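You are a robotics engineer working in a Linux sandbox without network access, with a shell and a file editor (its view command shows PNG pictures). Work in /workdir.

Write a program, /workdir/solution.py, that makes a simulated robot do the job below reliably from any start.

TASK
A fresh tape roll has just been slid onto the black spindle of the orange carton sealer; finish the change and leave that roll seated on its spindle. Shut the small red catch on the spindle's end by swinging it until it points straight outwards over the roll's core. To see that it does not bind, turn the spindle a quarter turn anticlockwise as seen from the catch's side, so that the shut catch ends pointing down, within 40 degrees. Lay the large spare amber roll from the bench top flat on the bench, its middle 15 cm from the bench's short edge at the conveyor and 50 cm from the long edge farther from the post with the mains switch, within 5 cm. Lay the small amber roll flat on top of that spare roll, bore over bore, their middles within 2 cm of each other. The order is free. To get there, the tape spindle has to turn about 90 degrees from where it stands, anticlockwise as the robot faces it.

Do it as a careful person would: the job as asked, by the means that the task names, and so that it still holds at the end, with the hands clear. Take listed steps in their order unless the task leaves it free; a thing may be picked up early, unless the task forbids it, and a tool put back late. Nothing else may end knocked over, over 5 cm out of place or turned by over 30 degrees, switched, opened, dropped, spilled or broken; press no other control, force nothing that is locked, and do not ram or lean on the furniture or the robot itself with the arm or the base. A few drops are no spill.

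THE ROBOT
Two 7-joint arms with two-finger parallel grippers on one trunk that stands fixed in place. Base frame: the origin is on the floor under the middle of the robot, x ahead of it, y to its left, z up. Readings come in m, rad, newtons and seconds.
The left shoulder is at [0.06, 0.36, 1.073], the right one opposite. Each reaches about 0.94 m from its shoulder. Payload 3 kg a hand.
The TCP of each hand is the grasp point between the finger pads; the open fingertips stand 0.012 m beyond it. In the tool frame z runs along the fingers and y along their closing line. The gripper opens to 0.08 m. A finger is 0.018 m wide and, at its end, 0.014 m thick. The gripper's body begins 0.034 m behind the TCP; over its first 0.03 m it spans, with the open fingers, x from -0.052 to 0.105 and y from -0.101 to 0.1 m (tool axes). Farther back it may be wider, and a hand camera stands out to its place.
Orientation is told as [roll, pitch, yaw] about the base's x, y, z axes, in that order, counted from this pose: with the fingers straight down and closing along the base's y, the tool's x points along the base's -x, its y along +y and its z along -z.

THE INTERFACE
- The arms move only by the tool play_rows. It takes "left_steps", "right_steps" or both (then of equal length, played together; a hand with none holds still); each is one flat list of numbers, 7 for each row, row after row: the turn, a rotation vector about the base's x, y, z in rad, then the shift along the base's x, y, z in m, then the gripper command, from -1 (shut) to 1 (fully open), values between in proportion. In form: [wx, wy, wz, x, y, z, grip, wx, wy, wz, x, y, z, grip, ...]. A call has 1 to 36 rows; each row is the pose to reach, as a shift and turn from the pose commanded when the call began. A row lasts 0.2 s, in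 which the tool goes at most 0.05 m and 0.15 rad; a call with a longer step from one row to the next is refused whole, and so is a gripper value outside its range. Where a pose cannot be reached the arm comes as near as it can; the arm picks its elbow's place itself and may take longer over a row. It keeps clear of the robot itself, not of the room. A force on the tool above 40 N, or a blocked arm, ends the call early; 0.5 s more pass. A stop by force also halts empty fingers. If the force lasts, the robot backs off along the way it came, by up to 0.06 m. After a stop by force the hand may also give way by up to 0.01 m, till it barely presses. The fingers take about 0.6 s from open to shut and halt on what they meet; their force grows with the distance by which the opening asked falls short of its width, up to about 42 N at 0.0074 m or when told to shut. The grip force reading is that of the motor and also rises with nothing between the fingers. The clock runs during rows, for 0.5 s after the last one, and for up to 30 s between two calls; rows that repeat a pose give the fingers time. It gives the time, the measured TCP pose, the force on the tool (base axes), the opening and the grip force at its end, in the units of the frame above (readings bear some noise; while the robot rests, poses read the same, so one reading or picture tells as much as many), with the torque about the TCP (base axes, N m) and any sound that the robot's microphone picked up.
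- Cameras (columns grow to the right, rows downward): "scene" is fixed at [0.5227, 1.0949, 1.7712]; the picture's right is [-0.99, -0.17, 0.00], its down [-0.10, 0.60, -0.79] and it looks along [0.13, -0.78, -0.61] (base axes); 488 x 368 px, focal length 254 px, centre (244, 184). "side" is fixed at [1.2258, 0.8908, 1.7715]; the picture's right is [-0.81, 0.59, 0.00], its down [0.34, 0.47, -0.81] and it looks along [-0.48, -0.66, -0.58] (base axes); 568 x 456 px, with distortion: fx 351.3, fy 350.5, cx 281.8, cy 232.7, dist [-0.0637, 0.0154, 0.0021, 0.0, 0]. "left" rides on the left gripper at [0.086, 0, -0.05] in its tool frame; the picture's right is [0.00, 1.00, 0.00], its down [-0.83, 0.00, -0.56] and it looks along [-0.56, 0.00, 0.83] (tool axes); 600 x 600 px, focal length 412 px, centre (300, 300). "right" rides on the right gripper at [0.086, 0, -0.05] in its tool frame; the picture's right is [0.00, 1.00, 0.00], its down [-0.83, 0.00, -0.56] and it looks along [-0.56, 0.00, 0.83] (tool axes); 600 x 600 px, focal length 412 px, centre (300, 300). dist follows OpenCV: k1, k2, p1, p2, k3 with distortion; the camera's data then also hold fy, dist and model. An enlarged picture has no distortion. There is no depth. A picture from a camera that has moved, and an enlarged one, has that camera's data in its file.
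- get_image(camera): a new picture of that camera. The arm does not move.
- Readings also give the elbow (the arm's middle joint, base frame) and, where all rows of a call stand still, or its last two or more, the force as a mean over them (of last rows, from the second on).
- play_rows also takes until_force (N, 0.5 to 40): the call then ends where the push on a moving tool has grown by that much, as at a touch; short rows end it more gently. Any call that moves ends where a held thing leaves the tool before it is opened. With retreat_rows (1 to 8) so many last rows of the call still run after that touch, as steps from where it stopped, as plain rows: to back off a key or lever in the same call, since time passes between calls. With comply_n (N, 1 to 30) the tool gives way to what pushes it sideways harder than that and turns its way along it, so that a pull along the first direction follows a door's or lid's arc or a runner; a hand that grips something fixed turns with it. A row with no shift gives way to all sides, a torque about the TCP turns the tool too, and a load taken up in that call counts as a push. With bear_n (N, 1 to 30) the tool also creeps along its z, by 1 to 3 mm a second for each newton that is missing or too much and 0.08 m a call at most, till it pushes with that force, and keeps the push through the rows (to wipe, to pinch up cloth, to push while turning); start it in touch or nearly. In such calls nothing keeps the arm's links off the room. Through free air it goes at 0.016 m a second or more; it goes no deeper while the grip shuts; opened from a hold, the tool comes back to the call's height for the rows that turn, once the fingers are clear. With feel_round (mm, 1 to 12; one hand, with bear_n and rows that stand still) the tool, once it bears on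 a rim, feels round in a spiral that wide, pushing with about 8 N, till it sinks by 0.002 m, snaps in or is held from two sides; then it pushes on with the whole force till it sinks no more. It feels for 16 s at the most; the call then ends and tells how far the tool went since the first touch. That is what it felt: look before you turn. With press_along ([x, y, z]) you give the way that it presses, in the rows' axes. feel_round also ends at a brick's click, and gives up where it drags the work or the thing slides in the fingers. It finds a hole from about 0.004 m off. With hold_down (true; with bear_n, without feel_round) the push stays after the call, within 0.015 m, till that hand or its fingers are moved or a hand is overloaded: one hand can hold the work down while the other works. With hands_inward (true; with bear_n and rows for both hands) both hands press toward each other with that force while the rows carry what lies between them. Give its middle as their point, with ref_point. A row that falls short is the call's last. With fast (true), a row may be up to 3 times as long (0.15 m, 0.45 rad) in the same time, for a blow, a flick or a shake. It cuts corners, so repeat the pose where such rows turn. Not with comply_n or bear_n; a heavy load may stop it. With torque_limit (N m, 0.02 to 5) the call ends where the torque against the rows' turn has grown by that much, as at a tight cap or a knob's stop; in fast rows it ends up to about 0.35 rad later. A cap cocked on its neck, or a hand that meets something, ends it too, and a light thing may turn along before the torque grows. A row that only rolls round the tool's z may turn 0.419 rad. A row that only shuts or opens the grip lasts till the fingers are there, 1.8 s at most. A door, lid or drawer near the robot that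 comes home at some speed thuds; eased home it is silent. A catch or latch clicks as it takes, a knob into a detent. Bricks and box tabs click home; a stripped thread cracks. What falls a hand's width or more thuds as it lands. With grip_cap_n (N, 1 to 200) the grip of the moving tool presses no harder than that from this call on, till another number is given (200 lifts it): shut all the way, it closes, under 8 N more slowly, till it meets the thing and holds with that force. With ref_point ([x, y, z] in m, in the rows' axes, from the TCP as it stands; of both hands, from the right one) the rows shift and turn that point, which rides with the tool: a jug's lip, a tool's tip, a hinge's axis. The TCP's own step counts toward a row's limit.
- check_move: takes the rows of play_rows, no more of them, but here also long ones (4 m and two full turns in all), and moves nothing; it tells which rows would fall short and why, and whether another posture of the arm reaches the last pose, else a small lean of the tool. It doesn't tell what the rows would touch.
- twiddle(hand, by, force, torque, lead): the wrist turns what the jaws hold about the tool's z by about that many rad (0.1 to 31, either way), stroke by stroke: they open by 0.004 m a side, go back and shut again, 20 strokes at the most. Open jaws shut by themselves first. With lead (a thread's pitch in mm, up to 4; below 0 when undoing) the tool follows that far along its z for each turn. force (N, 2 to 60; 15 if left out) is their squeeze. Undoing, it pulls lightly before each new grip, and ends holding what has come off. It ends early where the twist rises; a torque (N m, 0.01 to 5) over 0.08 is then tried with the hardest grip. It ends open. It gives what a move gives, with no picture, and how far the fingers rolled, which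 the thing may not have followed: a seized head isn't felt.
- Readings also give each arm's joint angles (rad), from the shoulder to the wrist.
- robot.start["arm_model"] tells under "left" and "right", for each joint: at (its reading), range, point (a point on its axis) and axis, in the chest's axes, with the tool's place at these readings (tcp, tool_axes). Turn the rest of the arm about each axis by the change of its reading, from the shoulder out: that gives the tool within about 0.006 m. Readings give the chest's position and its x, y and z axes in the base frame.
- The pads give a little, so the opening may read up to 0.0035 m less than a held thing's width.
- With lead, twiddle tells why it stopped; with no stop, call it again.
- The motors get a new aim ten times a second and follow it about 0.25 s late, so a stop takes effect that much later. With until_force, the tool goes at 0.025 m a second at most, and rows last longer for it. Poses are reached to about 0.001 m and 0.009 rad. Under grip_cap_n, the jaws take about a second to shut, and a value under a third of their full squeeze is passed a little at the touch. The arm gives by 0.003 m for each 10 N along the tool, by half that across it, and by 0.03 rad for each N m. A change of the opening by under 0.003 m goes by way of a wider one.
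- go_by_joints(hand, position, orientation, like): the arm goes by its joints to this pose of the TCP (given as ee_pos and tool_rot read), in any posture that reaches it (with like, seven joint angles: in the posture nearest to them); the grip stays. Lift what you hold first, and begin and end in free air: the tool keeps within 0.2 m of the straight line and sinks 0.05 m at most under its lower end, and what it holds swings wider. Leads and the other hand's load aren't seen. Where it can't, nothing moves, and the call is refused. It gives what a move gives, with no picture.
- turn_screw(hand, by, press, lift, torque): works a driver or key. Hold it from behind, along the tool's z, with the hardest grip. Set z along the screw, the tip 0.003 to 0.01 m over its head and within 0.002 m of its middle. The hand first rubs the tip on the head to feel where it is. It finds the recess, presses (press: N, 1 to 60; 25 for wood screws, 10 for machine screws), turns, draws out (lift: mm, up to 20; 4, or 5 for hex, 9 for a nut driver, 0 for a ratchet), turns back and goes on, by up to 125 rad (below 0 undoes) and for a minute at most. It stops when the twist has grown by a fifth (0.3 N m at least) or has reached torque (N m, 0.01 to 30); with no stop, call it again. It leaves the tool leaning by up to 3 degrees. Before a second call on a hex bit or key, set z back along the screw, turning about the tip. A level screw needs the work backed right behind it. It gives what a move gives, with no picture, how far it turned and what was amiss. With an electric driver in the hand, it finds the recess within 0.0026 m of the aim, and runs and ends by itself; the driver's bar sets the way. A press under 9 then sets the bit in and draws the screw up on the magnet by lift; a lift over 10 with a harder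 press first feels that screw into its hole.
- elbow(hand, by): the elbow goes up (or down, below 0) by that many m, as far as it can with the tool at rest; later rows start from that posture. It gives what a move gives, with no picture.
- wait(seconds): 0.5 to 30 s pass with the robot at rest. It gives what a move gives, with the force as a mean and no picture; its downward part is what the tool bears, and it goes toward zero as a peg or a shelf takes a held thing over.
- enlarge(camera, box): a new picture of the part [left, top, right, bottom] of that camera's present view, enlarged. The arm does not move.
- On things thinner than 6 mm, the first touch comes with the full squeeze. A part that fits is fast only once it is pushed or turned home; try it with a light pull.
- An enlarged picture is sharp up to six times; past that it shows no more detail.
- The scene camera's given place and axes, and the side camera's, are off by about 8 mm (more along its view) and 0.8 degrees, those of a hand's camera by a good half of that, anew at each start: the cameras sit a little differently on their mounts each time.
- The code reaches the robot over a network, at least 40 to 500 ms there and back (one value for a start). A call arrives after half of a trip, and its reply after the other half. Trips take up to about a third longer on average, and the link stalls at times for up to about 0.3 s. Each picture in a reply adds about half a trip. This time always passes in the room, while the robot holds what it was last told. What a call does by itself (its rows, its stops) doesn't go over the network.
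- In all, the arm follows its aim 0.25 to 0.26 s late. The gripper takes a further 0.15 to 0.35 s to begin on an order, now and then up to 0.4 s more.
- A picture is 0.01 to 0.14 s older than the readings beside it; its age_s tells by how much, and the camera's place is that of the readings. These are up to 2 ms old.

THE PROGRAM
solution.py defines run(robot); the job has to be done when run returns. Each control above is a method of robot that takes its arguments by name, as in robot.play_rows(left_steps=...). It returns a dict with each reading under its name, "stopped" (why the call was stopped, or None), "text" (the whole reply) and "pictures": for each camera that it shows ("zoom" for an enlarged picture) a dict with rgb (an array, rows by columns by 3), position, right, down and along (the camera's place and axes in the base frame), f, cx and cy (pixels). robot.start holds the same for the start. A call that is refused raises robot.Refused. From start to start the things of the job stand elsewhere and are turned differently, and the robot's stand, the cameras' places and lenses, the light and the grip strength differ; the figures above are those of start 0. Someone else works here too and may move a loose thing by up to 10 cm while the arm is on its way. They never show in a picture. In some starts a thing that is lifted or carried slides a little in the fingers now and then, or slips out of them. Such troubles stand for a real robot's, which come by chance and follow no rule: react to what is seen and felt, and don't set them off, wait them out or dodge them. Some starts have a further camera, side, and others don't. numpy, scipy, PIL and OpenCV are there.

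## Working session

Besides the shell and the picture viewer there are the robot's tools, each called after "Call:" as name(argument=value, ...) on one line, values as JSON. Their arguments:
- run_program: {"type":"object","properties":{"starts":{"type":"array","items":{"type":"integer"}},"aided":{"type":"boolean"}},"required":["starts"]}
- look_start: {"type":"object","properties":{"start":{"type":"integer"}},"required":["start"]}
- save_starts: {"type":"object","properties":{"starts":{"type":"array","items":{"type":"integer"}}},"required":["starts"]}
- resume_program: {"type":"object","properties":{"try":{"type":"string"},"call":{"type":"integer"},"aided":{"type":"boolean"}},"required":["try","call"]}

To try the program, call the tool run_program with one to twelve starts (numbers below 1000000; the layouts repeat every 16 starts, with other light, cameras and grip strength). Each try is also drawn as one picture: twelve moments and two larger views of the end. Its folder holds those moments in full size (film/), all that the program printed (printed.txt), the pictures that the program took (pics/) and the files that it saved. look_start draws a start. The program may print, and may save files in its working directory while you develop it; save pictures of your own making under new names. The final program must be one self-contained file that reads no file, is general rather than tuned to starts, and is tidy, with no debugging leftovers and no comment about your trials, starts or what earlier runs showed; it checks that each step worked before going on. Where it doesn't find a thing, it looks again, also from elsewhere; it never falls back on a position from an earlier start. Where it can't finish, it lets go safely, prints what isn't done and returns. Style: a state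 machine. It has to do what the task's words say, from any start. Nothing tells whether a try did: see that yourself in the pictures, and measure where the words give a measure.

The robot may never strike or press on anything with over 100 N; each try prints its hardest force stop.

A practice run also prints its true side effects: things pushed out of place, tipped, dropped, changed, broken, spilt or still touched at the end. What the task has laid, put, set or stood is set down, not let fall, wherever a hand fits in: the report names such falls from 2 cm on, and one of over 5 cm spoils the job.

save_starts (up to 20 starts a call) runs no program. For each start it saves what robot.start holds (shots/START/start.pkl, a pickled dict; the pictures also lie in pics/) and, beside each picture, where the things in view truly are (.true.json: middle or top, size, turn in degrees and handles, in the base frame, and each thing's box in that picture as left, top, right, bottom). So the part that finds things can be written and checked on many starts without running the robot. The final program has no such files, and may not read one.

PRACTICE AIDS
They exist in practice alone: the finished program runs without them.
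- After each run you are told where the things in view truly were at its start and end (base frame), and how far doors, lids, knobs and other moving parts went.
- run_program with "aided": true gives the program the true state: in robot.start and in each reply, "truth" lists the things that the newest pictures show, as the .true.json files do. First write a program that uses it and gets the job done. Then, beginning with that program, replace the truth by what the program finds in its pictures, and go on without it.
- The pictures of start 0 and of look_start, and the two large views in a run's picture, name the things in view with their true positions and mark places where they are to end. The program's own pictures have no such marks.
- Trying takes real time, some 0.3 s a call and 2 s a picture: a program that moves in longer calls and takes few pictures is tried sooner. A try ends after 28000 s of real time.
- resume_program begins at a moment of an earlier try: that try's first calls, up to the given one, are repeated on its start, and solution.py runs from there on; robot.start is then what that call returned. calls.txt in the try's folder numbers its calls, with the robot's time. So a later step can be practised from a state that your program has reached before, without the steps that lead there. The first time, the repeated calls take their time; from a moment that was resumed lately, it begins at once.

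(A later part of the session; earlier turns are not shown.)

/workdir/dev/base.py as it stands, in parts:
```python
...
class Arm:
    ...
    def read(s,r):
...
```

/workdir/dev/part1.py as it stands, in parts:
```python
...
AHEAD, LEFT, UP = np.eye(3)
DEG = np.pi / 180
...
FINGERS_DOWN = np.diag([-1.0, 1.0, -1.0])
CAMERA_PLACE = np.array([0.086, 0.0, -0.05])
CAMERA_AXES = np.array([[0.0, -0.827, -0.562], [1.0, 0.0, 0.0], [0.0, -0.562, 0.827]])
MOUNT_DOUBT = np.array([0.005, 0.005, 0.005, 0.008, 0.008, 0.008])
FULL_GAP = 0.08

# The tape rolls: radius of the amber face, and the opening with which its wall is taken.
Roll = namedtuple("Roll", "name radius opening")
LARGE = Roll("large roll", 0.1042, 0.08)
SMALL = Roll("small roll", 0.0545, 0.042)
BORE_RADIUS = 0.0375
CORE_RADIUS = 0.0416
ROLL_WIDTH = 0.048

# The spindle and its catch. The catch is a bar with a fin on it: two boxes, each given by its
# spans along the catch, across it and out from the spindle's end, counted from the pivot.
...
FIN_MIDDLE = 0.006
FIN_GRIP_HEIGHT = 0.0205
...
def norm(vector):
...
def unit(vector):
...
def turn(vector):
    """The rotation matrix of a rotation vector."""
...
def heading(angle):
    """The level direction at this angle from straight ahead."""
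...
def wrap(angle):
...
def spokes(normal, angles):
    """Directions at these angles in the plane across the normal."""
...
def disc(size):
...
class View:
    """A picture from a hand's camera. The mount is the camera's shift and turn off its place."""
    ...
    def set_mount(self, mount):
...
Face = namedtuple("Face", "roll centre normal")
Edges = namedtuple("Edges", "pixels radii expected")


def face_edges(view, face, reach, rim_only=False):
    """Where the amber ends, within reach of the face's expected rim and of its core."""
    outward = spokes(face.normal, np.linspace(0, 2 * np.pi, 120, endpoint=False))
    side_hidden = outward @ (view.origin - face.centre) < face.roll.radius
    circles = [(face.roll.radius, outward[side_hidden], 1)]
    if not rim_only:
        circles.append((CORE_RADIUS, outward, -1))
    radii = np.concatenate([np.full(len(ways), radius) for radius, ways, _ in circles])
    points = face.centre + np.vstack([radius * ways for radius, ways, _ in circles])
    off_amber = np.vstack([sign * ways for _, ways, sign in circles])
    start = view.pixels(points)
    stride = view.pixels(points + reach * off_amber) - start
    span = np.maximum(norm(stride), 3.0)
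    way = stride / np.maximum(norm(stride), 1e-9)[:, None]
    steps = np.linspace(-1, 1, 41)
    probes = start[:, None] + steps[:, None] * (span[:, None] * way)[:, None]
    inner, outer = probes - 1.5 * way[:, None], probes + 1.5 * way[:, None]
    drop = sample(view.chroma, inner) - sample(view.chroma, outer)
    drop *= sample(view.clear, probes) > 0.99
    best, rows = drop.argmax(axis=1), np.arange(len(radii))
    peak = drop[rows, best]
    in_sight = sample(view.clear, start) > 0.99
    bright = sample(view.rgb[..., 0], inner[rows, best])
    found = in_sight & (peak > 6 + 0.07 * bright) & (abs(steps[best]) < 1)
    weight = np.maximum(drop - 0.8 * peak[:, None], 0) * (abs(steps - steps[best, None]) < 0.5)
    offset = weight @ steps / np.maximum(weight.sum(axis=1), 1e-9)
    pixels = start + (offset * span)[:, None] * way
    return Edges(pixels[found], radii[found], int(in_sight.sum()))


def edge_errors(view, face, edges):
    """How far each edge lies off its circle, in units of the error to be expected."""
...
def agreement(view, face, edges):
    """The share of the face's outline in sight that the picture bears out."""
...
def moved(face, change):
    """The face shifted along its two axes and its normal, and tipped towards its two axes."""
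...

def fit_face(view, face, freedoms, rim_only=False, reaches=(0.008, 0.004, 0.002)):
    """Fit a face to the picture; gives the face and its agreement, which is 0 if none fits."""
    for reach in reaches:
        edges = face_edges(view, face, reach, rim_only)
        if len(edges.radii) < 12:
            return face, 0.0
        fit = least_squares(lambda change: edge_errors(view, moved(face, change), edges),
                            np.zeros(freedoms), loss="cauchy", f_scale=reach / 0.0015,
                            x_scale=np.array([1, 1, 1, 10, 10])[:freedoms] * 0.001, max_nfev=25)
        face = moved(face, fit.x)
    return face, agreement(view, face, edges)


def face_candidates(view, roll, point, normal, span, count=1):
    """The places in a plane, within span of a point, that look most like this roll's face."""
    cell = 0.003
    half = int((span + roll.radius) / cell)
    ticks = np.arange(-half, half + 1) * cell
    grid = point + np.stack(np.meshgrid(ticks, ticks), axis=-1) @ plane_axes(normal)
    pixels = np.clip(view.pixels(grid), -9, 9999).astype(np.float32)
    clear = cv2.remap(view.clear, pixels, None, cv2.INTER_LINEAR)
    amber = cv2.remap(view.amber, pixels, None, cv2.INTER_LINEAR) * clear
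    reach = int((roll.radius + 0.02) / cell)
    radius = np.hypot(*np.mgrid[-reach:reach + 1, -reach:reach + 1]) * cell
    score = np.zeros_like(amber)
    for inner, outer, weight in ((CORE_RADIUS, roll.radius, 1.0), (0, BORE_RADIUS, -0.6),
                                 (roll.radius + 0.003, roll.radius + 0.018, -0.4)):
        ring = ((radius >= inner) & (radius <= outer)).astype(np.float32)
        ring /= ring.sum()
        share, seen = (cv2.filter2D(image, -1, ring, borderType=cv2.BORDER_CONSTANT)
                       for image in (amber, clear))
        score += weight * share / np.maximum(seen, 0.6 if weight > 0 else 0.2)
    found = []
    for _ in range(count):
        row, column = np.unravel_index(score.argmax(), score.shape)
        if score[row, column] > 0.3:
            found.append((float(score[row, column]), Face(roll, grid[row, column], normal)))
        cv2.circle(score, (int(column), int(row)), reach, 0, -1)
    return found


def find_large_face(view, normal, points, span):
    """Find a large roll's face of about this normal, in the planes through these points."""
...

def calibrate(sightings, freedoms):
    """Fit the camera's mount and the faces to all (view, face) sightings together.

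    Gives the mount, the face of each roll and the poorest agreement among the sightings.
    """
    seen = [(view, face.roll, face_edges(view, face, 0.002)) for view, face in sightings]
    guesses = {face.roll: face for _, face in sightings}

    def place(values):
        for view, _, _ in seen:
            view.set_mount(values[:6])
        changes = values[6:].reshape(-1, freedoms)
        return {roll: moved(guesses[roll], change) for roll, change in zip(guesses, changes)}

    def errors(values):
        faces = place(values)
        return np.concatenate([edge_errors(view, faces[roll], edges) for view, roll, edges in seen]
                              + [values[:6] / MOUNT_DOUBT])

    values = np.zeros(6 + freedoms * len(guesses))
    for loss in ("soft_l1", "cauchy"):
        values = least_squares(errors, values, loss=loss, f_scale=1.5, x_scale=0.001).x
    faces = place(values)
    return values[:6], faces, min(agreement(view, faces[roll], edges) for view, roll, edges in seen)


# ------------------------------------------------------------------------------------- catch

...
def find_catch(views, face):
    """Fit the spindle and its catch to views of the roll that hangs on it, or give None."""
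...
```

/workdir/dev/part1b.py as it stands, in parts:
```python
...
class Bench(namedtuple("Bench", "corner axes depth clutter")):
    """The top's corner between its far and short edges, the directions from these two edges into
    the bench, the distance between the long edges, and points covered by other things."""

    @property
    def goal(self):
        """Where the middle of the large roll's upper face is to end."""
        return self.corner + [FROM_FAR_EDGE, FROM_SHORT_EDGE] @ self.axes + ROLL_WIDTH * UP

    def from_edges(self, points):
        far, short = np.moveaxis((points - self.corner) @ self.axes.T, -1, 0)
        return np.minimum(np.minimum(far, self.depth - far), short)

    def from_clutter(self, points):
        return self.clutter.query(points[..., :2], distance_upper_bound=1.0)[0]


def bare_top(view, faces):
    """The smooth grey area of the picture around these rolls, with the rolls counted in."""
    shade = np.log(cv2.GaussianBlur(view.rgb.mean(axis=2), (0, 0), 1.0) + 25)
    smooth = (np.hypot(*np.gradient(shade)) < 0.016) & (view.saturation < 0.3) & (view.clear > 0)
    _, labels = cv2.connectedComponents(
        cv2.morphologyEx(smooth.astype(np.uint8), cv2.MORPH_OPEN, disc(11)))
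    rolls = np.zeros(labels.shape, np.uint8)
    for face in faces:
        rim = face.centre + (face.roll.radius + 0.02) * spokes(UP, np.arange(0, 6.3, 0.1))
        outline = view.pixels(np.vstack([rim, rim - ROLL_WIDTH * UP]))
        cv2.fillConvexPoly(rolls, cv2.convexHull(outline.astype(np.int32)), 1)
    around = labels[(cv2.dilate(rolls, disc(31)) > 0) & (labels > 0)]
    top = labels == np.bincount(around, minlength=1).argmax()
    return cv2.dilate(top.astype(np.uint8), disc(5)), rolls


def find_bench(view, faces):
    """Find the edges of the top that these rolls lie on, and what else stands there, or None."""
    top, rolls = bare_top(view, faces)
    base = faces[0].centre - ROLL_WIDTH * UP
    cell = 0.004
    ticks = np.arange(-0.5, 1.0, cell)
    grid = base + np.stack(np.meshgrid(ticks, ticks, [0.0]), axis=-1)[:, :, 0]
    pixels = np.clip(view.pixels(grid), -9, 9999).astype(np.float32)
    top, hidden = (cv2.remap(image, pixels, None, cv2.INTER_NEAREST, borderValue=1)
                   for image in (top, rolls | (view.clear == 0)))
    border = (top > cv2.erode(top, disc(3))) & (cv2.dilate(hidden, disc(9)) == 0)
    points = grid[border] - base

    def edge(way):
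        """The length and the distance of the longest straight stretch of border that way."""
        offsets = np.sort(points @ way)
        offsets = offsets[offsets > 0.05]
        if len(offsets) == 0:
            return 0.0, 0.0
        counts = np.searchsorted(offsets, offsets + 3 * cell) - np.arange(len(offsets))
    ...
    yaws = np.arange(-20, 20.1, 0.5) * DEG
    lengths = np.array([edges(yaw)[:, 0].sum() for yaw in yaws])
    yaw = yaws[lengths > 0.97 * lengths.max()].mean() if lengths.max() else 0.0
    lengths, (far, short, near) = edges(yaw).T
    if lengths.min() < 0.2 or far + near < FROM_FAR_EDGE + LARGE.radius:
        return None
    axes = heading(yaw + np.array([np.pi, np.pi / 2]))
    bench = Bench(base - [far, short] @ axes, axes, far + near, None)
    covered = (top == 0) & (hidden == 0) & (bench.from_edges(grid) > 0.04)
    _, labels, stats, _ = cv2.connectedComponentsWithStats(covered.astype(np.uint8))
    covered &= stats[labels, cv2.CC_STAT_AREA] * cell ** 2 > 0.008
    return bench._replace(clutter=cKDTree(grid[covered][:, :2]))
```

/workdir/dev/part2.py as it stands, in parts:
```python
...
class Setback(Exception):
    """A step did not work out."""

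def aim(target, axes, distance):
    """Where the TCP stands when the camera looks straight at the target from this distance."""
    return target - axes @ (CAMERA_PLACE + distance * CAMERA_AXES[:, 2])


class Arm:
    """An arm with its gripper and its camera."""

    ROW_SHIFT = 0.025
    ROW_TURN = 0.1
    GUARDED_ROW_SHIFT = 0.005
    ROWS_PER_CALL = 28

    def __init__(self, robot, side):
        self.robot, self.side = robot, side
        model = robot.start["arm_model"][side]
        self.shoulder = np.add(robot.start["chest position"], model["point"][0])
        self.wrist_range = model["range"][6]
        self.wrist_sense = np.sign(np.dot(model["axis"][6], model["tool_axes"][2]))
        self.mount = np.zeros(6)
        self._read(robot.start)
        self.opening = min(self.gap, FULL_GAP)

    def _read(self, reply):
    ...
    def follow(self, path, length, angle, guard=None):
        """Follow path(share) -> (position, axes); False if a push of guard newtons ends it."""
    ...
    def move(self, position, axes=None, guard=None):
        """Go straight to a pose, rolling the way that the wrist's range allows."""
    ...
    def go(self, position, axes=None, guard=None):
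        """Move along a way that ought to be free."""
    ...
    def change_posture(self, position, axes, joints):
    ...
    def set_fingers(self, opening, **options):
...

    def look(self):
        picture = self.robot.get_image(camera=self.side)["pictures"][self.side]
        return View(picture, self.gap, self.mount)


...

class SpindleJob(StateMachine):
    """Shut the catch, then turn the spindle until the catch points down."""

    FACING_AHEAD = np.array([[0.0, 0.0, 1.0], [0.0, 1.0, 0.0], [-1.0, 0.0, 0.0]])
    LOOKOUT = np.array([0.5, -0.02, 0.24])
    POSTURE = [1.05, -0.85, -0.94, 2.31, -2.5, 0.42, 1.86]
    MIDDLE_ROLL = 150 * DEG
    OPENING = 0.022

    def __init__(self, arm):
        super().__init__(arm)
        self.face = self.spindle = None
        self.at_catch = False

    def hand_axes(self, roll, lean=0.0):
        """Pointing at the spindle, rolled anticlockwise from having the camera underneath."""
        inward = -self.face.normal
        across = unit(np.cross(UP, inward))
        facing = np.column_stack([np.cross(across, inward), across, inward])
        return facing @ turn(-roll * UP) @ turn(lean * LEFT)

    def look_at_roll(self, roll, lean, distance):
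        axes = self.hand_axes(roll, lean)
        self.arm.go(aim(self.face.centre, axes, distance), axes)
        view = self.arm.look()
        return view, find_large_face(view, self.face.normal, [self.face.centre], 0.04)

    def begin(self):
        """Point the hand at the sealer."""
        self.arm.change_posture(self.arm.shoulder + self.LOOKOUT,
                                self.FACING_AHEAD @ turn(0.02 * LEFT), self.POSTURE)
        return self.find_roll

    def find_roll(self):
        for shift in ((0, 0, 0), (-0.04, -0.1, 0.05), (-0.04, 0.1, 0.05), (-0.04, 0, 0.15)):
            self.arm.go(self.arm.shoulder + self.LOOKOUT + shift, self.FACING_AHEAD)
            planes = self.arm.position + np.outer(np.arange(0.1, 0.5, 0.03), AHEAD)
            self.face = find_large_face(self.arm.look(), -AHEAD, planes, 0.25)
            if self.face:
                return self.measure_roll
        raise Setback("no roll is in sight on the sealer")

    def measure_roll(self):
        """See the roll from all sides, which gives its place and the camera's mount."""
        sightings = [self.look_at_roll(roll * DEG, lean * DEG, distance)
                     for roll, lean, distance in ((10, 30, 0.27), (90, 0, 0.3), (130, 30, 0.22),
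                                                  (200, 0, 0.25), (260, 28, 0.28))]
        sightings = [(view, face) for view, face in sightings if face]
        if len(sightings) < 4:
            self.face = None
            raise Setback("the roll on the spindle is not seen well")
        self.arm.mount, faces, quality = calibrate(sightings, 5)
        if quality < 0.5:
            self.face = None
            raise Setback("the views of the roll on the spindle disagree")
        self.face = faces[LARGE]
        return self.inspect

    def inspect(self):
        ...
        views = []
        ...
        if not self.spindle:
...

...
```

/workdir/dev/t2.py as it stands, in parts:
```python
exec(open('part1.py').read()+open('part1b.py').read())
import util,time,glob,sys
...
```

View /workdir/pics/a.png

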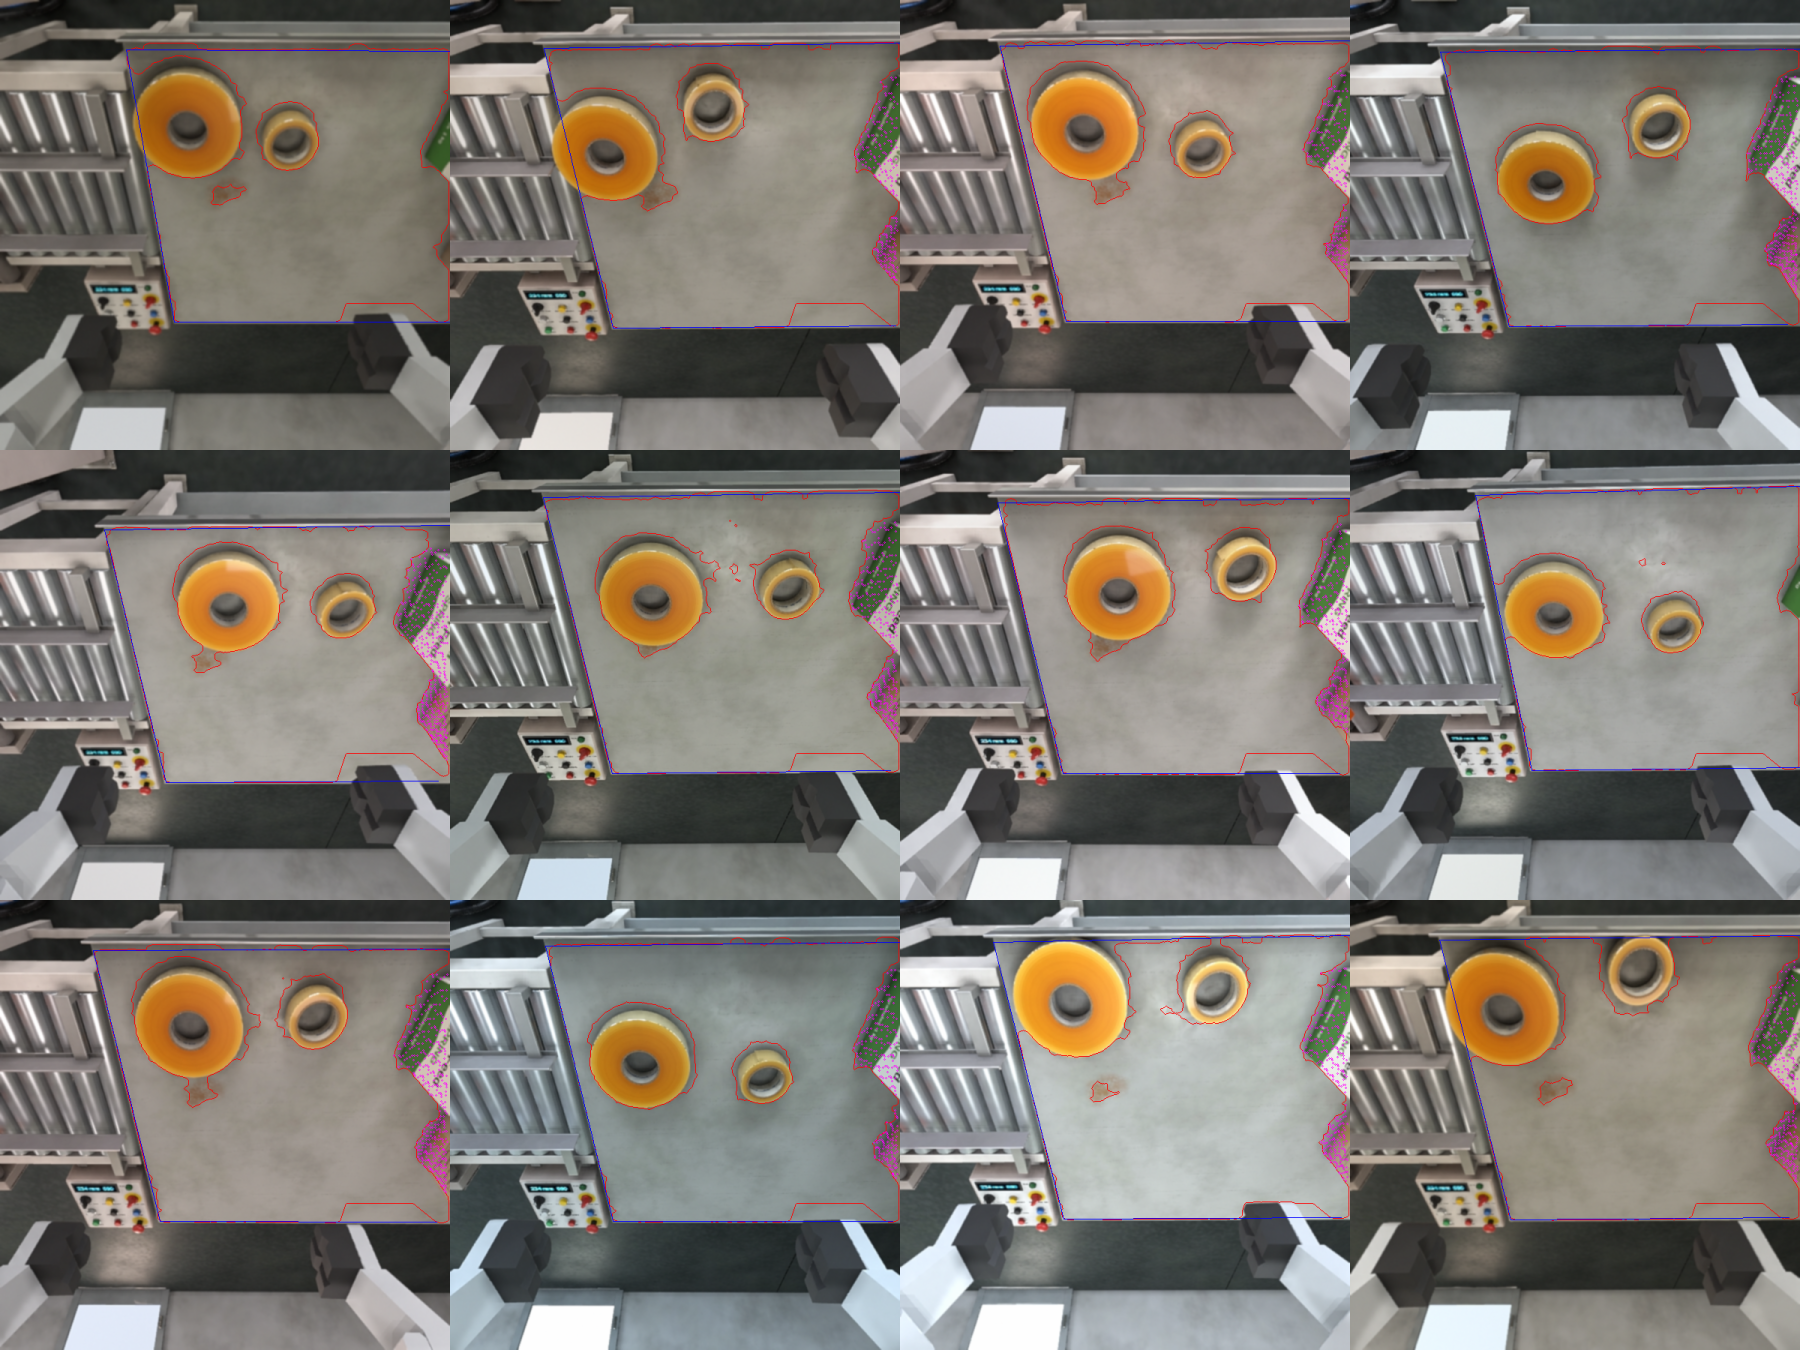

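```bash
cd /workdir/dev; python3 - <<'EOF'
import re
p=open('part1.py').read()
# edges: choose circles
p=p.replace('''def face_edges(view, face, reach, rim_only=False):
    """Where the amber ends, within reach of the face's expected rim and of its core."""
    outward = spokes(face.normal, np.linspace(0, 2 * np.pi, 120, endpoint=False))
    side_hidden = outward @ (view.origin - face.centre) < face.roll.radius
    circles = [(face.roll.radius, outward[side_hidden], 1)]
    if not rim_only:
        circles.append((CORE_RADIUS, outward, -1))
''','''def face_edges(view, face, reach, parts=("rim", "core")):
    """Where the amber ends, within reach of where these parts of the face are expected."""
    outward = spokes(face.normal, np.linspace(0, 2 * np.pi, 120, endpoint=False))
    side_hidden = outward @ (view.origin - face.centre) < face.roll.radius
    circles = [{"rim": (face.roll.radius, outward[side_hidden], 1),
                "core": (CORE_RADIUS, outward, -1)}[part] for part in parts]
''')
a=p.index('def fit_face(');b=p.index('def face_candidates(')
p=p[:a]+'''def fit_face(view, guess, freedoms, parts=("rim", "core"), reaches=(0.008, 0.004, 0.002)):
    """Fit the first freedoms of a face to the picture; gives the face and its agreement."""
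    doubt = FACE_DOUBT[:freedoms]
    face, change = guess, np.zeros(freedoms)
    for reach in reaches:
        edges = face_edges(view, face, reach, parts)
        if len(edges.radii) < 12:
            return guess, 0.0
        change = least_squares(
            lambda step: np.append(edge_errors(view, moved(guess, step), edges), step / doubt),
            change, bounds=(-3 * doubt, 3 * doubt), x_scale=doubt, max_nfev=25,
            loss="cauchy", f_scale=reach / 0.0015).x
        face = moved(guess, change)
    return face, agreement(view, face, edges)


'''+p[b:]
p=p.replace('''Edges = namedtuple("Edges", "pixels radii expected")
''','''Edges = namedtuple("Edges", "pixels radii expected")
FACE_DOUBT = np.array([0.015, 0.015, 0.015, 0.15, 0.15])
''')
a=p.index('def calibrate(');b=p.index('# ------------------------------------------------------------------------------------- catch')
p=p[:a]+'''def calibrate(sightings):
    """Fit the camera's mount and one face to all its (view, face) sightings together.

    Gives the mount, the face and the poorest agreement among the sightings.
    """
    seen = [(view, face_edges(view, face, 0.002)) for view, face in sightings]

    def place(values):
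        for view, _ in seen:
            view.set_mount(values[:6])
        return moved(sightings[-1][1], values[6:])

    def errors(values):
        face = place(values)
        return np.concatenate([edge_errors(view, face, edges) for view, edges in seen]
                              + [values[:6] / MOUNT_DOUBT])

    values = np.zeros(11)
    for loss in ("soft_l1", "cauchy"):
        values = least_squares(errors, values, loss=loss, f_scale=1.5, x_scale=0.001).x
    face = place(values)
    return values[:6], face, min(agreement(view, face, edges) for view, edges in seen)


def find_spare_roll(view, near, span):
    """Find the large roll lying flat within span of a point at the height of its upper face."""
    for _, guess in face_candidates(view, LARGE, near, UP, span, 2):
        face, quality = fit_face(view, guess, 2, ["rim"], (0.016, 0.008, 0.004, 0.002))
        if quality > 0.65:
            return face
    return None


def find_small_roll(view, large, near, span):
    """Find the small roll within span of a point, lying on the bench or on the large roll."""
    fits = []
    for level, parts in ((0, ["rim", "core"]), (1, ["core"])):
        point = np.append(near[:2], large.centre[2] + level * ROLL_WIDTH)
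        for _, guess in face_candidates(view, SMALL, point, UP, span, 3):
            face, quality = fit_face(view, guess, 2, parts)
            apart = norm((face.centre - large.centre)[:2])
            if apart < LARGE.radius if level else apart > LARGE.radius + SMALL.radius - 0.01:
                fits.append((quality, face))
    quality, face = max(fits, key=lambda fit: fit[0], default=(0, None))
    return face if quality > 0.65 else None


'''+p[b:]
p=p.replace('''FULL_GAP = 0.08
''','''FULL_GAP = 0.08
HAND_OUTLINE = np.array([(x, side * y, z) for side in (-1, 1) for x, y, z in (
    (0.03, 0.1, -0.05), (-0.03, 0.1, -0.09), (0.105, 0.03, -0.05), (-0.055, 0.04, -0.19))])
''')
open('part1.py','w').write(p)

p=open('part1b.py').read()
p=p.replace('''    top, hidden = (cv2.remap(image, pixels, None, cv2.INTER_NEAREST, borderValue=1)
                   for image in (top, rolls | (view.clear == 0)))
    border = (top > cv2.erode(top, disc(3))) & (cv2.dilate(hidden, disc(9)) == 0)
''','''    top, rolls, clear = (cv2.remap(image, pixels, None, cv2.INTER_NEAREST)
                         for image in (top, rolls, view.clear))
    border = (top > cv2.erode(top, disc(3))) & (cv2.erode(clear - rolls, disc(9)) > 0)
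''').replace("covered = (top == 0) & (hidden == 0) &","covered = (top == 0) & (rolls == 0) &")
p=p.replace("points covered by other things.","points not seen to be bare.")
p=p.replace('''    """The smooth grey area of the picture around these rolls, with the rolls counted in."""''','''    """Masks of the smooth grey area of the picture around these rolls, and of the rolls."""''')
open('part1b.py','w').write(p)

p=open('part2.py').read()
p=p.replace('''def aim(target, axes, distance):
    """Where the TCP stands when the camera looks straight at the target from this distance."""
    return target - axes @ (CAMERA_PLACE + distance * CAMERA_AXES[:, 2])


''','')
p=p.replace('''    ROWS_PER_CALL = 28
''','''    ROWS_PER_CALL = 28
    WRIST_BEHIND_TCP = 0.207
    WRIST_ASIDE = 0.088
    EASY_STRETCH = 0.695
''')
p=p.replace('''    def look(self):
        picture = self.robot.get_image(camera=self.side)["pictures"][self.side]
        return View(picture, self.gap, self.mount)
''','''    def shut_fingers(self, force):
        """Close softly until the pads touch, then squeeze."""
        self.set_fingers(0.0, grip_cap_n=6)
        self.set_fingers(0.0, grip_cap_n=force)

    def stretch(self, position, axes):
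        """How far the wrist is from the shoulder when the hand has this pose."""
        span = (position - self.shoulder) @ axes
        return np.hypot(span[2] - self.WRIST_BEHIND_TCP, norm(span[:2]) - self.WRIST_ASIDE)

    def look(self):
        picture = self.robot.get_image(camera=self.side)["pictures"][self.side]
        return View(picture, self.gap, self.mount)

    def look_at(self, target, axes, distance):
        """Look at a point from this distance, or from as near there as the arm easily gets."""
        position = target - axes @ (CAMERA_PLACE + distance * CAMERA_AXES[:, 2])
        while self.stretch(position, axes) > self.EASY_STRETCH:
            position += 0.01 * unit(self.shoulder - position)
        self.go(position, axes)
        return self.look()

    def measure(self, face, viewpoints, least_agreement):
        """Look at a large roll from each (target, axes, distance) to learn the camera's mount
        and the exact place of the roll's face."""
        views = [self.look_at(*viewpoint) for viewpoint in viewpoints]
        faces = [find_large_face(view, face.normal, [face.centre], 0.04) for view in views]
        sightings = [(view, face) for view, face in zip(views, faces) if face]
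        if len(sightings) < len(views) - 1:
            raise Setback("the roll is not seen well")
        mount, face, quality = calibrate(sightings)
        if quality < least_agreement:
            raise Setback("the views of the roll disagree")
        self.mount = mount
        return face
''')
a=p.index('class SpindleJob')
p=p[:a]+'''class SpindleJob(StateMachine):
    """Shut the catch, then turn the spindle until the catch points down."""

    FACING_AHEAD = np.array([[0.0, 0.0, 1.0], [0.0, 1.0, 0.0], [-1.0, 0.0, 0.0]])
    POSTURE = [1.05, -0.85, -0.94, 2.31, -2.5, 0.42, 1.86]
    LOOKOUTS = np.array([(0.5, -0.02, 0.24), (0.46, -0.12, 0.29), (0.46, 0.08, 0.29),
                         (0.46, -0.02, 0.39)])
    MIDDLE_ROLL = 150 * DEG
    OPENING = 0.022

    def __init__(self, arm):
        super().__init__(arm)
        self.face = self.spindle = None
        self.at_catch = False

    def hand_axes(self, roll, lean=0.0):
        """Pointing at the spindle, rolled anticlockwise from having the camera underneath."""
        inward = -self.face.normal
        across = unit(np.cross(UP, inward))
        facing = np.column_stack([np.cross(across, inward), across, inward])
        return facing @ turn(-roll * UP) @ turn(lean * LEFT)

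    def begin(self):
        """Point the hand at the sealer."""
        self.arm.change_posture(self.arm.shoulder + self.LOOKOUTS[0],
                                self.FACING_AHEAD @ turn(0.02 * LEFT), self.POSTURE)
        return self.find_roll

    def find_roll(self):
        for lookout in self.LOOKOUTS:
            self.arm.go(self.arm.shoulder + lookout, self.FACING_AHEAD)
            planes = self.arm.position + np.outer(np.arange(0.1, 0.5, 0.03), AHEAD)
            self.face = find_large_face(self.arm.look(), -AHEAD, planes, 0.25)
            if self.face:
                return self.measure_roll
        raise Setback("no roll is in sight on the sealer")

    def measure_roll(self):
        self.face = self.arm.measure(self.face, [
            (self.face.centre, self.hand_axes(roll * DEG, lean * DEG), distance)
            for roll, lean, distance in ((10, 30, 0.27), (90, 0, 0.3), (130, 30, 0.22),
                                         (200, 0, 0.25), (260, 28, 0.28))], 0.5)
        return self.inspect

    def inspect(self):
        """See whether the roll is seated and how the catch stands, and choose what to do."""
        views = [self.arm.look_at(self.face.centre, self.hand_axes(roll * DEG, 8 * DEG), 0.2)
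                 for roll in (230, 140)]
        for view in views:
            face = find_large_face(view, self.face.normal, [self.face.centre], 0.04)
            if not face or norm(face.centre - self.face.centre) > 0.008:
                raise Setback("the roll is not where it was on the spindle")
        self.spindle = find_catch(views, self.face)
        if not self.spindle:
            raise Setback("the catch is not seen well")
        if self.spindle.opening > 6 * DEG:
            return self.shut_catch
        if abs(self.spindle.turn_left) > 10 * DEG:
            return self.turn_spindle
        return None

    def shut_catch(self):
        self.work_catch(self.spindle.pivot, self.spindle.opening + 1 * DEG)
        return self.inspect

    def turn_spindle(self):
        self.work_catch(self.spindle.end, self.spindle.turn_left)
        return self.inspect

    def work_catch(self, centre, angle):
        """Take the catch by its fin, turn it anticlockwise about a point and let it go."""
        arm, normal = self.arm, self.spindle.normal
        pointing = self.spindle.angle - self.spindle.opening
        off_middle = wrap(2 * (pointing + (angle + np.pi) / 2 - self.MIDDLE_ROLL)) / 2
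        axes = self.hand_axes(self.MIDDLE_ROLL + off_middle - angle / 2)
        hold = self.spindle.pivot + [FIN_MIDDLE, 0, FIN_GRIP_HEIGHT] @ self.spindle.catch_axes
        arm.opening = self.OPENING
        arm.go(hold + 0.05 * normal, axes)
        self.at_catch = True
        if not arm.move(hold, axes, guard=5):
            if (arm.position - hold) @ normal > 0.007:
                raise Setback("the fingers met something before they reached the catch")
            arm.go(arm.position + 0.002 * normal)
        arm.shut_fingers(25)
        if not 0.0015 < arm.gap < 0.01:
            raise Setback("the fingers missed the catch")
        arm.swing(centre, angle * normal, guard=18)
        self.let_go()

    def let_go(self):
        if self.at_catch:
            self.arm.set_fingers(self.OPENING)
            self.arm.go(self.arm.position - 0.06 * self.arm.axes[:, 2])
            self.at_catch = False
        self.arm.opening = FULL_GAP

    def recover(self):
        self.let_go()
        return self.find_roll if self.arm.axes[:, 2] @ AHEAD > 0.7 else self.begin
'''
open('part2.py','w').write(p)
EOF
cat > part3.py <<'EOF'


# ------------------------------------------------------------------------- the job on the bench

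def face_frame(normal, inward):
    side = unit(np.cross(inward, normal))
    return np.column_stack([side, np.cross(normal, side), normal])


def wall_hold(roll, lean=25 * DEG):
    """A roll's upper face in the tool frame when the fingers hold its wall, one in the bore."""
    normal = np.array([np.sin(lean), 0.0, -np.cos(lean)])
    return Face(roll, (roll.radius + BORE_RADIUS) / 2 * LEFT + GRIP_DEPTH * normal, normal)


def hand_pose(face, side, hold):
    """The pose of a hand that has this hold on the face, at the side that this angle names."""
    axes = face_frame(face.normal, -heading(side)) @ face_frame(hold.normal, LEFT).T
    return face.centre - axes @ hold.centre, axes


def viewing_axes(side, lean):
    return hand_pose(Face(LARGE, UP, UP), side, wall_hold(LARGE, lean))[1]


def crowding(room, wanted):
    """A cost that grows quickly as the room falls short of what is wanted."""
    return (np.maximum(wanted - room, 0) / 0.005) ** 2


def apart(points, others):
    return norm((points - others)[..., :2])


def level_grid(middle, span, step):
    ticks = np.arange(-span, span + step / 2, step)
    return middle + np.array([(x, y, 0) for x in ticks for y in ticks])


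class RollJob(StateMachine):
    """Lay the large spare roll at its place on the bench and the small roll on top of it."""

    LOOKOUTS = np.array([(0.42, 0.2, 0.23), (0.47, 0.1, 0.3), (0.37, 0.3, 0.3)])
    EASY_SIDE = 135 * DEG
    ABOVE_ALL = 0.22
    ABOVE_ROLL = 0.045
    LIFT = 0.02

    def __init__(self, arm):
        super().__init__(arm)
        self.bench = None
        self.faces = {}
        self.roll = self.side = self.hold = None
        self.way, self.target, self.stops = [], None, 0

    def lookouts(self):
        """Views of the whole work area, from one place after another."""
        for lookout in self.LOOKOUTS:
            self.arm.go(self.arm.shoulder + lookout, FINGERS_DOWN @ turn(-0.05 * LEFT))
            yield self.arm.look()

    def begin(self):
        """Find the large roll, at whatever height the bench has."""
        for view in self.lookouts():
            planes = view.origin + np.outer(np.arange(0.4, 0.8, 0.03), -UP) + 0.3 * AHEAD
            face = find_large_face(view, UP, planes, 0.45)
            if face:
                self.faces[LARGE] = face
                return self.measure_roll
        raise Setback("the large roll is not in sight")

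    def measure_roll(self):
        face = self.faces[LARGE]
        self.faces[LARGE] = self.arm.measure(face, [
            (face.centre + aside * LEFT, viewing_axes(side * DEG, lean * DEG), distance)
            for side, lean, distance, aside in ((300, 0, 0.36, 0.05), (250, 10, 0.45, 0.1),
                                                (200, 0, 0.36, 0.05), (115, 10, 0.3, 0.0),
                                                (135, 25, 0.38, 0.08))], 0.8)._replace(normal=UP)
        return self.measure_bench

    def measure_bench(self):
        for view in self.lookouts():
            self.bench = self.locate(view) and find_bench(view, list(self.faces.values()))
            if self.bench:
                return self.choose_move
        raise Setback("the rolls and the bench's edges are not seen well")

    def locate(self, view):
        """Note where both rolls lie; False if the view doesn't show that."""
        large = find_spare_roll(view, self.faces[LARGE].centre, 0.4)
        small = large and find_small_roll(view, large, large.centre, 0.55)
        if small:
            self.faces = {LARGE: large, SMALL: small}
        return bool(small)

    def inspect(self):
        """Look where the rolls lie now."""
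        large, small = self.faces[LARGE].centre, self.faces[SMALL].centre
        axes = viewing_axes(self.EASY_SIDE, 25 * DEG)
        for target, distance in (((large + small) / 2, 0.34 + apart(large, small) / 2),
                                 (large, 0.55)):
            if self.locate(self.arm.look_at(target, axes, distance)):
                return self.choose_move
        if any(self.locate(view) for view in self.lookouts()):
            return self.choose_move
        raise Setback("the rolls are not seen lying flat")

    def choose_move(self):
        large, small = self.faces[LARGE], self.faces[SMALL]
        goal = self.bench.goal
        stacked = small.centre[2] > large.centre[2] + ROLL_WIDTH / 4
        if apart(large.centre, goal) < 0.025:
            if stacked and apart(small.centre, large.centre) < 0.008:
                return None
            self.roll, self.target = SMALL, large.centre + ROLL_WIDTH * UP
        elif not stacked and self.way_round(large, goal, small):
            self.roll, self.target = LARGE, goal
        else:
            self.roll, self.target = SMALL, self.parking_place()
        self.way = self.plan_way(stacked)
        self.side = self.best_side()
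        return self.approach

    def other_face(self):
        return self.faces[SMALL if self.roll is LARGE else LARGE]

    def way_round(self, face, end, other):
        """Two legs to the end that keep off the edges, the clutter and the other roll, or None."""
        start, radius = face.centre, face.roll.radius
        corners = level_grid((start + end) / 2, 0.2, 0.02)
        shares = np.linspace(0, 1, 25)[:, None, None]
        ways = np.vstack([start + shares * (corners - start), corners + shares * (end - corners)])
        room = apart(ways, other.centre) - other.roll.radius - radius
        cost = (1 + crowding(room, 0.03) + crowding(self.bench.from_edges(ways) - radius, 0.025)
                + crowding(self.bench.from_clutter(ways), 0.17) / 10)
        best = (cost[1:] * norm(np.diff(ways, axis=0))).sum(axis=0).argmin()
        if room[:, best].min() < min(0.015, room[0, best] - 0.002):
            return None
        return [corners[best], end]

    def parking_place(self):
        """A free place for the small roll, out of the large roll's way."""
        places = level_grid(self.bench.goal, 0.4, 0.02)
        lane = np.linspace(self.faces[LARGE].centre, self.bench.goal, 20)[:, None]
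        axes = viewing_axes(self.EASY_SIDE, 25 * DEG)
        stretch = np.array([self.arm.stretch(place, axes) for place in places])
        cost = (apart(places, self.faces[SMALL].centre) + crowding(-stretch, -Arm.EASY_STRETCH)
                + crowding(apart(places, lane).min(axis=0) - LARGE.radius - SMALL.radius, 0.05)
                + crowding(self.bench.from_edges(places) - SMALL.radius, 0.05)
                + crowding(self.bench.from_clutter(places), 0.17))
        return places[cost.argmin()]

    def plan_way(self, stacked):
        """The points that the roll's face is carried through, each a little above its support."""
        face, other = self.faces[self.roll], self.other_face()
        on_top = np.append(self.target[:2], other.centre[2] + ROLL_WIDTH)
        if stacked:
            way = [on_top]
        elif self.target[2] < other.centre[2] + ROLL_WIDTH / 2:
            way = self.way_round(face, self.target, other) or [on_top]
        else:
            beside = LARGE.radius + SMALL.radius + 0.025
            way = [on_top]
            if apart(face.centre, other.centre) > beside + 0.02:
                way.insert(0, other.centre + beside * unit(face.centre - other.centre))
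        return [point + self.LIFT * UP for point in way]

    def best_side(self):
        """The side from which to take the roll: in reach, and with room for finger and hand."""
        face, other, hold = self.faces[self.roll], self.other_face(), wall_hold(self.roll)
        bearing = np.arctan2(*(face.centre - self.arm.shoulder)[1::-1])

        def cost(side):
            position, axes = hand_pose(face, side, hold)
            finger = position - (self.roll.opening / 2 + 0.007) * axes[:, 1]
            hand = position + HAND_OUTLINE @ axes.T
            beside_other = face.centre[2] < other.centre[2] + ROLL_WIDTH / 2
            return (abs(side - self.EASY_SIDE)
                    + crowding(-self.arm.stretch(position, axes), -Arm.EASY_STRETCH)
                    + crowding(self.bench.from_edges(finger), 0.025)
                    + crowding(apart(finger, other.centre) - other.roll.radius, 0.03) * beside_other
                    + crowding(self.bench.from_clutter(hand).min(), 0.05) / 4
                    + crowding(self.bench.from_short_edge(hand).min(), 0.0))

        return min(bearing + np.arange(80, 361, 5) * DEG, key=cost)

    def see_roll(self, span):
        """Look for the chosen roll near where it was; gives how far off it is."""
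        view, known = self.arm.look(), self.faces[self.roll]
        if self.roll is LARGE:
            face = find_spare_roll(view, known.centre, span)
        else:
            face = find_small_roll(view, self.faces[LARGE], known.centre, span)
        if not face:
            raise Setback(f"the {self.roll.name} is not where it was")
        self.faces[self.roll] = face
        return norm(face.centre - known.centre)

    def grip_pose(self, height=0.0):
        position, axes = hand_pose(self.faces[self.roll], self.side, wall_hold(self.roll))
        return position + height * self.faces[self.roll].normal, axes

    def approach(self):
        """Come down over the roll, looking again on the way in case it has been moved."""
        self.arm.opening = self.roll.opening
        for height, guard in ((self.ABOVE_ALL, None), (self.ABOVE_ROLL, 8)):
            self.arm.go(*self.grip_pose(height), guard)
            if self.see_roll(0.15) > 0.012:
                self.let_go()
                return self.inspect
        return self.grip

    def grip(self):
        self.arm.go(*self.grip_pose(0.032), guard=5)
        self.arm.go(*self.grip_pose(), guard=5)
        if self.see_roll(0.03) > 0.006:
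            raise Setback(f"the {self.roll.name} is not between the fingers")
        self.arm.shut_fingers(200)
        self.hold, self.stops = wall_hold(self.roll), 0
        return self.carry

    def holding(self):
        return bool(self.hold) and abs(self.arm.gap - self.roll.radius + BORE_RADIUS) < 0.007

    def see_hold(self):
        """See how the roll sits in the fingers now; gives the view and the roll's face."""
        arm = self.arm
        if not self.holding():
            raise Setback(f"the {self.roll.name} is not in the fingers")
        view = arm.look()
        face = Face(self.roll, arm.position + arm.axes @ self.hold.centre,
                    arm.axes @ self.hold.normal)
        face, quality = fit_face(view, face, 5, reaches=(0.006, 0.003, 0.002))
        if quality < 0.45:
            raise Setback(f"the {self.roll.name} has shifted in the fingers")
        self.hold = Face(self.roll, (face.centre - arm.position) @ arm.axes, face.normal @ arm.axes)
        self.faces[self.roll] = face
        return view, face

    def carry(self):
        """One step of the way: level the roll at the next point's height, or travel there."""
        view, face = self.see_hold()
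        if not self.way:
            return self.set_down if self.over_target(view, face) else self.carry
        point, start_side = self.way[0], self.side
        travel = abs(point[2] - face.centre[2]) < 0.006 and face.normal[2] > np.cos(5 * DEG)
        shift = (point - face.centre) * (1 if travel else UP)
        swing = (self.EASY_SIDE - start_side) * travel

        def path(share):
            normal = unit(face.normal + share * (UP - face.normal))
            return hand_pose(Face(self.roll, face.centre + share * shift, normal),
                             start_side + share * swing, self.hold)

        arrived = self.arm.follow(path, norm(shift) + abs(swing) * norm(self.hold.centre),
                                  abs(swing) + norm(UP - face.normal), 10 if travel else 25)
        self.side += wrap(np.arctan2(*-self.arm.axes[1::-1, 1]) - self.side)
        self.stops += not arrived
        if self.stops > 3:
            raise Setback(f"the {self.roll.name} keeps meeting something")
        if arrived and travel:
            self.way.pop(0)
        return self.carry

    def over_target(self, view, face):
        """Whether the roll hangs over where it is to lie; if not, the way leads on to there."""
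        if self.target[2] > self.faces[LARGE].centre[2] + ROLL_WIDTH / 2:
            large = find_spare_roll(view, self.faces[LARGE].centre, 0.12)
            if not large:
                raise Setback("the large roll is not under the small one")
            self.faces[LARGE], self.target = large, large.centre + ROLL_WIDTH * UP
        if apart(face.centre, self.target) > 0.004 or face.normal[2] < np.cos(5 * DEG):
            self.way = [np.append(self.target[:2], self.target[2] + self.LIFT)]
        return not self.way

    def set_down(self):
        self.let_go()
        self.faces[self.roll] = Face(self.roll, self.target, UP)
        return self.inspect

    def let_go(self):
        """Set down what is held, open the fingers and rise clear of the things on the bench."""
        arm = self.arm
        if self.holding():
            weight = max(-arm.force[2], 0)
            if not arm.move(arm.position - 0.1 * UP, guard=4 + 0.3 * weight):
                arm.move(arm.position - (0.0005 + 0.0003 * max(-arm.force[2], 0)) * UP)
            arm.set_fingers(self.roll.opening)
        self.hold = None
        if self.bench:
            rise = self.bench.goal[2] + self.ABOVE_ALL - 0.02 - arm.position[2]
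            if rise > 0.06:
                arm.go(arm.position + 0.05 * UP, guard=15)
                arm.go(arm.position + (rise - 0.05) * UP)
        arm.opening = FULL_GAP

    def recover(self):
        self.let_go()
        return self.inspect if self.bench else self.begin


def run(robot):
    left, right = Arm(robot, "left"), Arm(robot, "right")
    try:
        for arm, outward in ((right, -0.02), (left, 0.09)):
            arm.go(arm.position + (arm.shoulder[1] + outward - arm.position[1]) * LEFT)
    except (Setback, robot.Refused) as setback:
        print(f"Nothing is done, as the hands do not get clear of the post: {setback}")
        return
    if not SpindleJob(right).run():
        print("Not done: shutting the catch and turning the spindle until the catch points down.")
    if not RollJob(left).run():
        print("Not done: laying the large spare roll at its place with the small roll on top.")
EOF
python3 - <<'EOF'
p=open('/workdir/dev/part1b.py').read()
p=p.replace('''    def from_edges(self, points):
        far, short = np.moveaxis((points - self.corner) @ self.axes.T, -1, 0)
        return np.minimum(np.minimum(far, self.depth - far), short)
''','''    def from_short_edge(self, points):
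        return (points - self.corner) @ self.axes[1]

    def from_edges(self, points):
        far = (points - self.corner) @ self.axes[0]
        return np.minimum(np.minimum(far, self.depth - far), self.from_short_edge(points))
''')
open('/workdir/dev/part1b.py','w').write(p)
p=open('/workdir/dev/part1.py').read()
p=p.replace("ROLL_WIDTH = 0.048\n","ROLL_WIDTH = 0.048\nGRIP_DEPTH = 0.013\n")
open('/workdir/dev/part1.py','w').write(p)
EOF
cat > debug.py <<'EOF'


# ---- development wrapper
_run = run
def run(robot):
    import pickle, traceback
    np.set_printoptions(precision=4, suppress=True, linewidth=220)
    log = open('log.txt', 'w')
    def say(*a):
        print(*a, file=log); log.flush()
    T = {}
    gi = robot.get_image
    class Proxy:
        def __getattr__(s, n): return getattr(robot, n)
        def get_image(s, **k):
            r = gi(**k)
            T.update({t['name']: t for t in r.get('truth', [])})
            if k['camera'] == 'left':
                say('      pic', [(t['name'][:5], t['centre'], t['tilt']) for t in r.get('truth', []) if t['name'] in ('spare machine tape roll', 'hand tape roll')])
            return r
        def play_rows(s, **k):
            r = robot.play_rows(**k); h = 'left' if 'left_steps' in k else 'right'
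            heard = [l for l in r['text'].split('\n') if l.startswith('heard')]
            say('      %s %.1f' % (h[0], r['time_s']), len(k[h + '_steps']) // 7, {a: b for a, b in k.items() if 'steps' not in a}, r[h + '_ee_pos'], 'F', r[h + '_ft_force'], 'M', r[h + '_moment'], 'gap', r[h + '_finger_gap'], 'q7', r[h + '_joint angles'][6], (r['stopped'] or '')[:110], heard or '')
            return r
    def wrapstate(cls, name):
        f = getattr(cls, name)
        def g(self):
            say(name)
            try:
                return f(self)
            except Setback as e:
                say('   SETBACK', e); raise
            finally:
                if cls is RollJob:
                    say('   =', [(r.name[:5], (v.centre - 0.024 * v.normal).round(4).tolist(), round(float(np.degrees(np.arccos(min(1, v.normal[2])))), 1)) for r, v in self.faces.items()], 'side', self.side and round(self.side / DEG), 'hold', self.hold and ((self.hold.centre - wall_hold(self.roll).centre) * 1000).round(1), [w.round(3).tolist() for w in self.way] if name == 'choose_move' else '')
                elif name == 'inspect' and self.spindle:
                    say('   =', self.face.centre, self.spindle.angle / DEG, self.spindle.opening / DEG)
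        g.__name__ = name
        setattr(cls, name, g)
    for n in 'begin measure_roll measure_bench inspect choose_move approach grip carry set_down recover'.split(): wrapstate(RollJob, n)
    for n in 'begin find_roll measure_roll inspect shut_catch turn_spindle recover'.split(): wrapstate(SpindleJob, n)
    if SKIP_SPINDLE: SpindleJob.run = lambda self: True
    _run(Proxy())
EOF
cat > build.sh <<'EOF'
#!/bin/bash
cd /workdir/dev
cat part1.py part1b.py part2.py part3.py > ../solution.py
if [ "$1" = debug ]; then cat debug.py >> ../solution.py; echo "SKIP_SPINDLE = False" >> ../solution.py; fi
if [ "$1" = rolls ]; then cat debug.py >> ../solution.py; echo "SKIP_SPINDLE = True" >> ../solution.py; fi
cd ..; python3 -c "import solution"
EOF
chmod +x build.sh; ./build.sh rolls
```

```text
(no output)
```

Call:
run_program(starts=[1], aided=true)

```text
start 1: the program ran to its end; ended at 311 s after 147 calls; force stops 0; side effects: none; picture: runs/010_start1/film.png
truly, at the start (base frame, m): tape roll catch middle [0.825, -0.359, 1.318], turned to 100.0 degrees (shut 0.0, open 120.0); tape spindle middle [0.874, -0.379, 1.311], turned to 0.0 degrees (shut 0.0, open 360.0); spare machine tape roll middle [0.66, 0.408, 0.74], turned 98.0 degrees; hand tape roll middle [0.694, 0.685, 0.74], turned -37.0 degrees; mains isolator middle [0.317, 0.07, 1.125], turned to 45.0 degrees (shut -45.0, open 45.0)
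truly, at the end (base frame, m): tape roll catch middle [0.825, -0.359, 1.318], turned to 100.0 degrees (shut 0.0, open 120.0); tape spindle middle [0.874, -0.379, 1.311], turned to 0.0 degrees (shut 0.0, open 360.0); spare machine tape roll middle [0.66, 0.408, 0.74], turned 98.0 degrees; hand tape roll middle [0.694, 0.685, 0.74], turned -37.0 degrees; steel roller middle [0.854, 0.28, 0.691], turned to 0.0 degrees (shut 0.0, open 360.0); steel roller middle [0.854, 0.215, 0.691], turned to 0.0 degrees (shut 0.0, open 360.0)
truly, parts that move: tape roll catch turns from 0 (shut) to 120 (open) degrees: 100 at the start, 100 to 100 on the way, 100 at the end; tape spindle turns from 0 (shut) to 360 (open) degrees: 0 at the start, 0 to 0 on the way, 0 at the end; mains isolator turns from -45 (shut) to 45 (open) degrees: 45 at the start, 45 to 45 on the way, 45 at the end; air supply lever turns from 90 (shut) to 0 (open) degrees: 0 at the start, 0 to 0 on the way, 0 at the end; steel roller turns from 0 (shut) to 360 (open) degrees: 0 at the start, 0 to 0 on the way, 0 at the end; steel roller turns from 0 (shut) to 360 (open) degrees: 0 at the start, 0 to 0 on the way, 0 at the end; steel roller turns from 0 (shut) to 360 (open) degrees: 0 at the start, 0 to 0 on the way, 0 at the end; steel roller turns from 0 (shut) to 360 (open) degrees: 0 at the start, 0 to 0 on the way, 0 at the end
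grip: the large roll is not where it was
grip: the large roll is not where it was
grip: the large roll is not where it was
grip: the large roll is not where it was
grip: the large roll is not where it was
grip: the large roll is not where it was
grip: the large roll is not where it was
grip: the large roll is not where it was
grip: the large roll is not where it was
grip: the large roll is not where it was
grip: the large roll is not where it was
Not done: laying the large spare roll at its place with the small roll on top.
```

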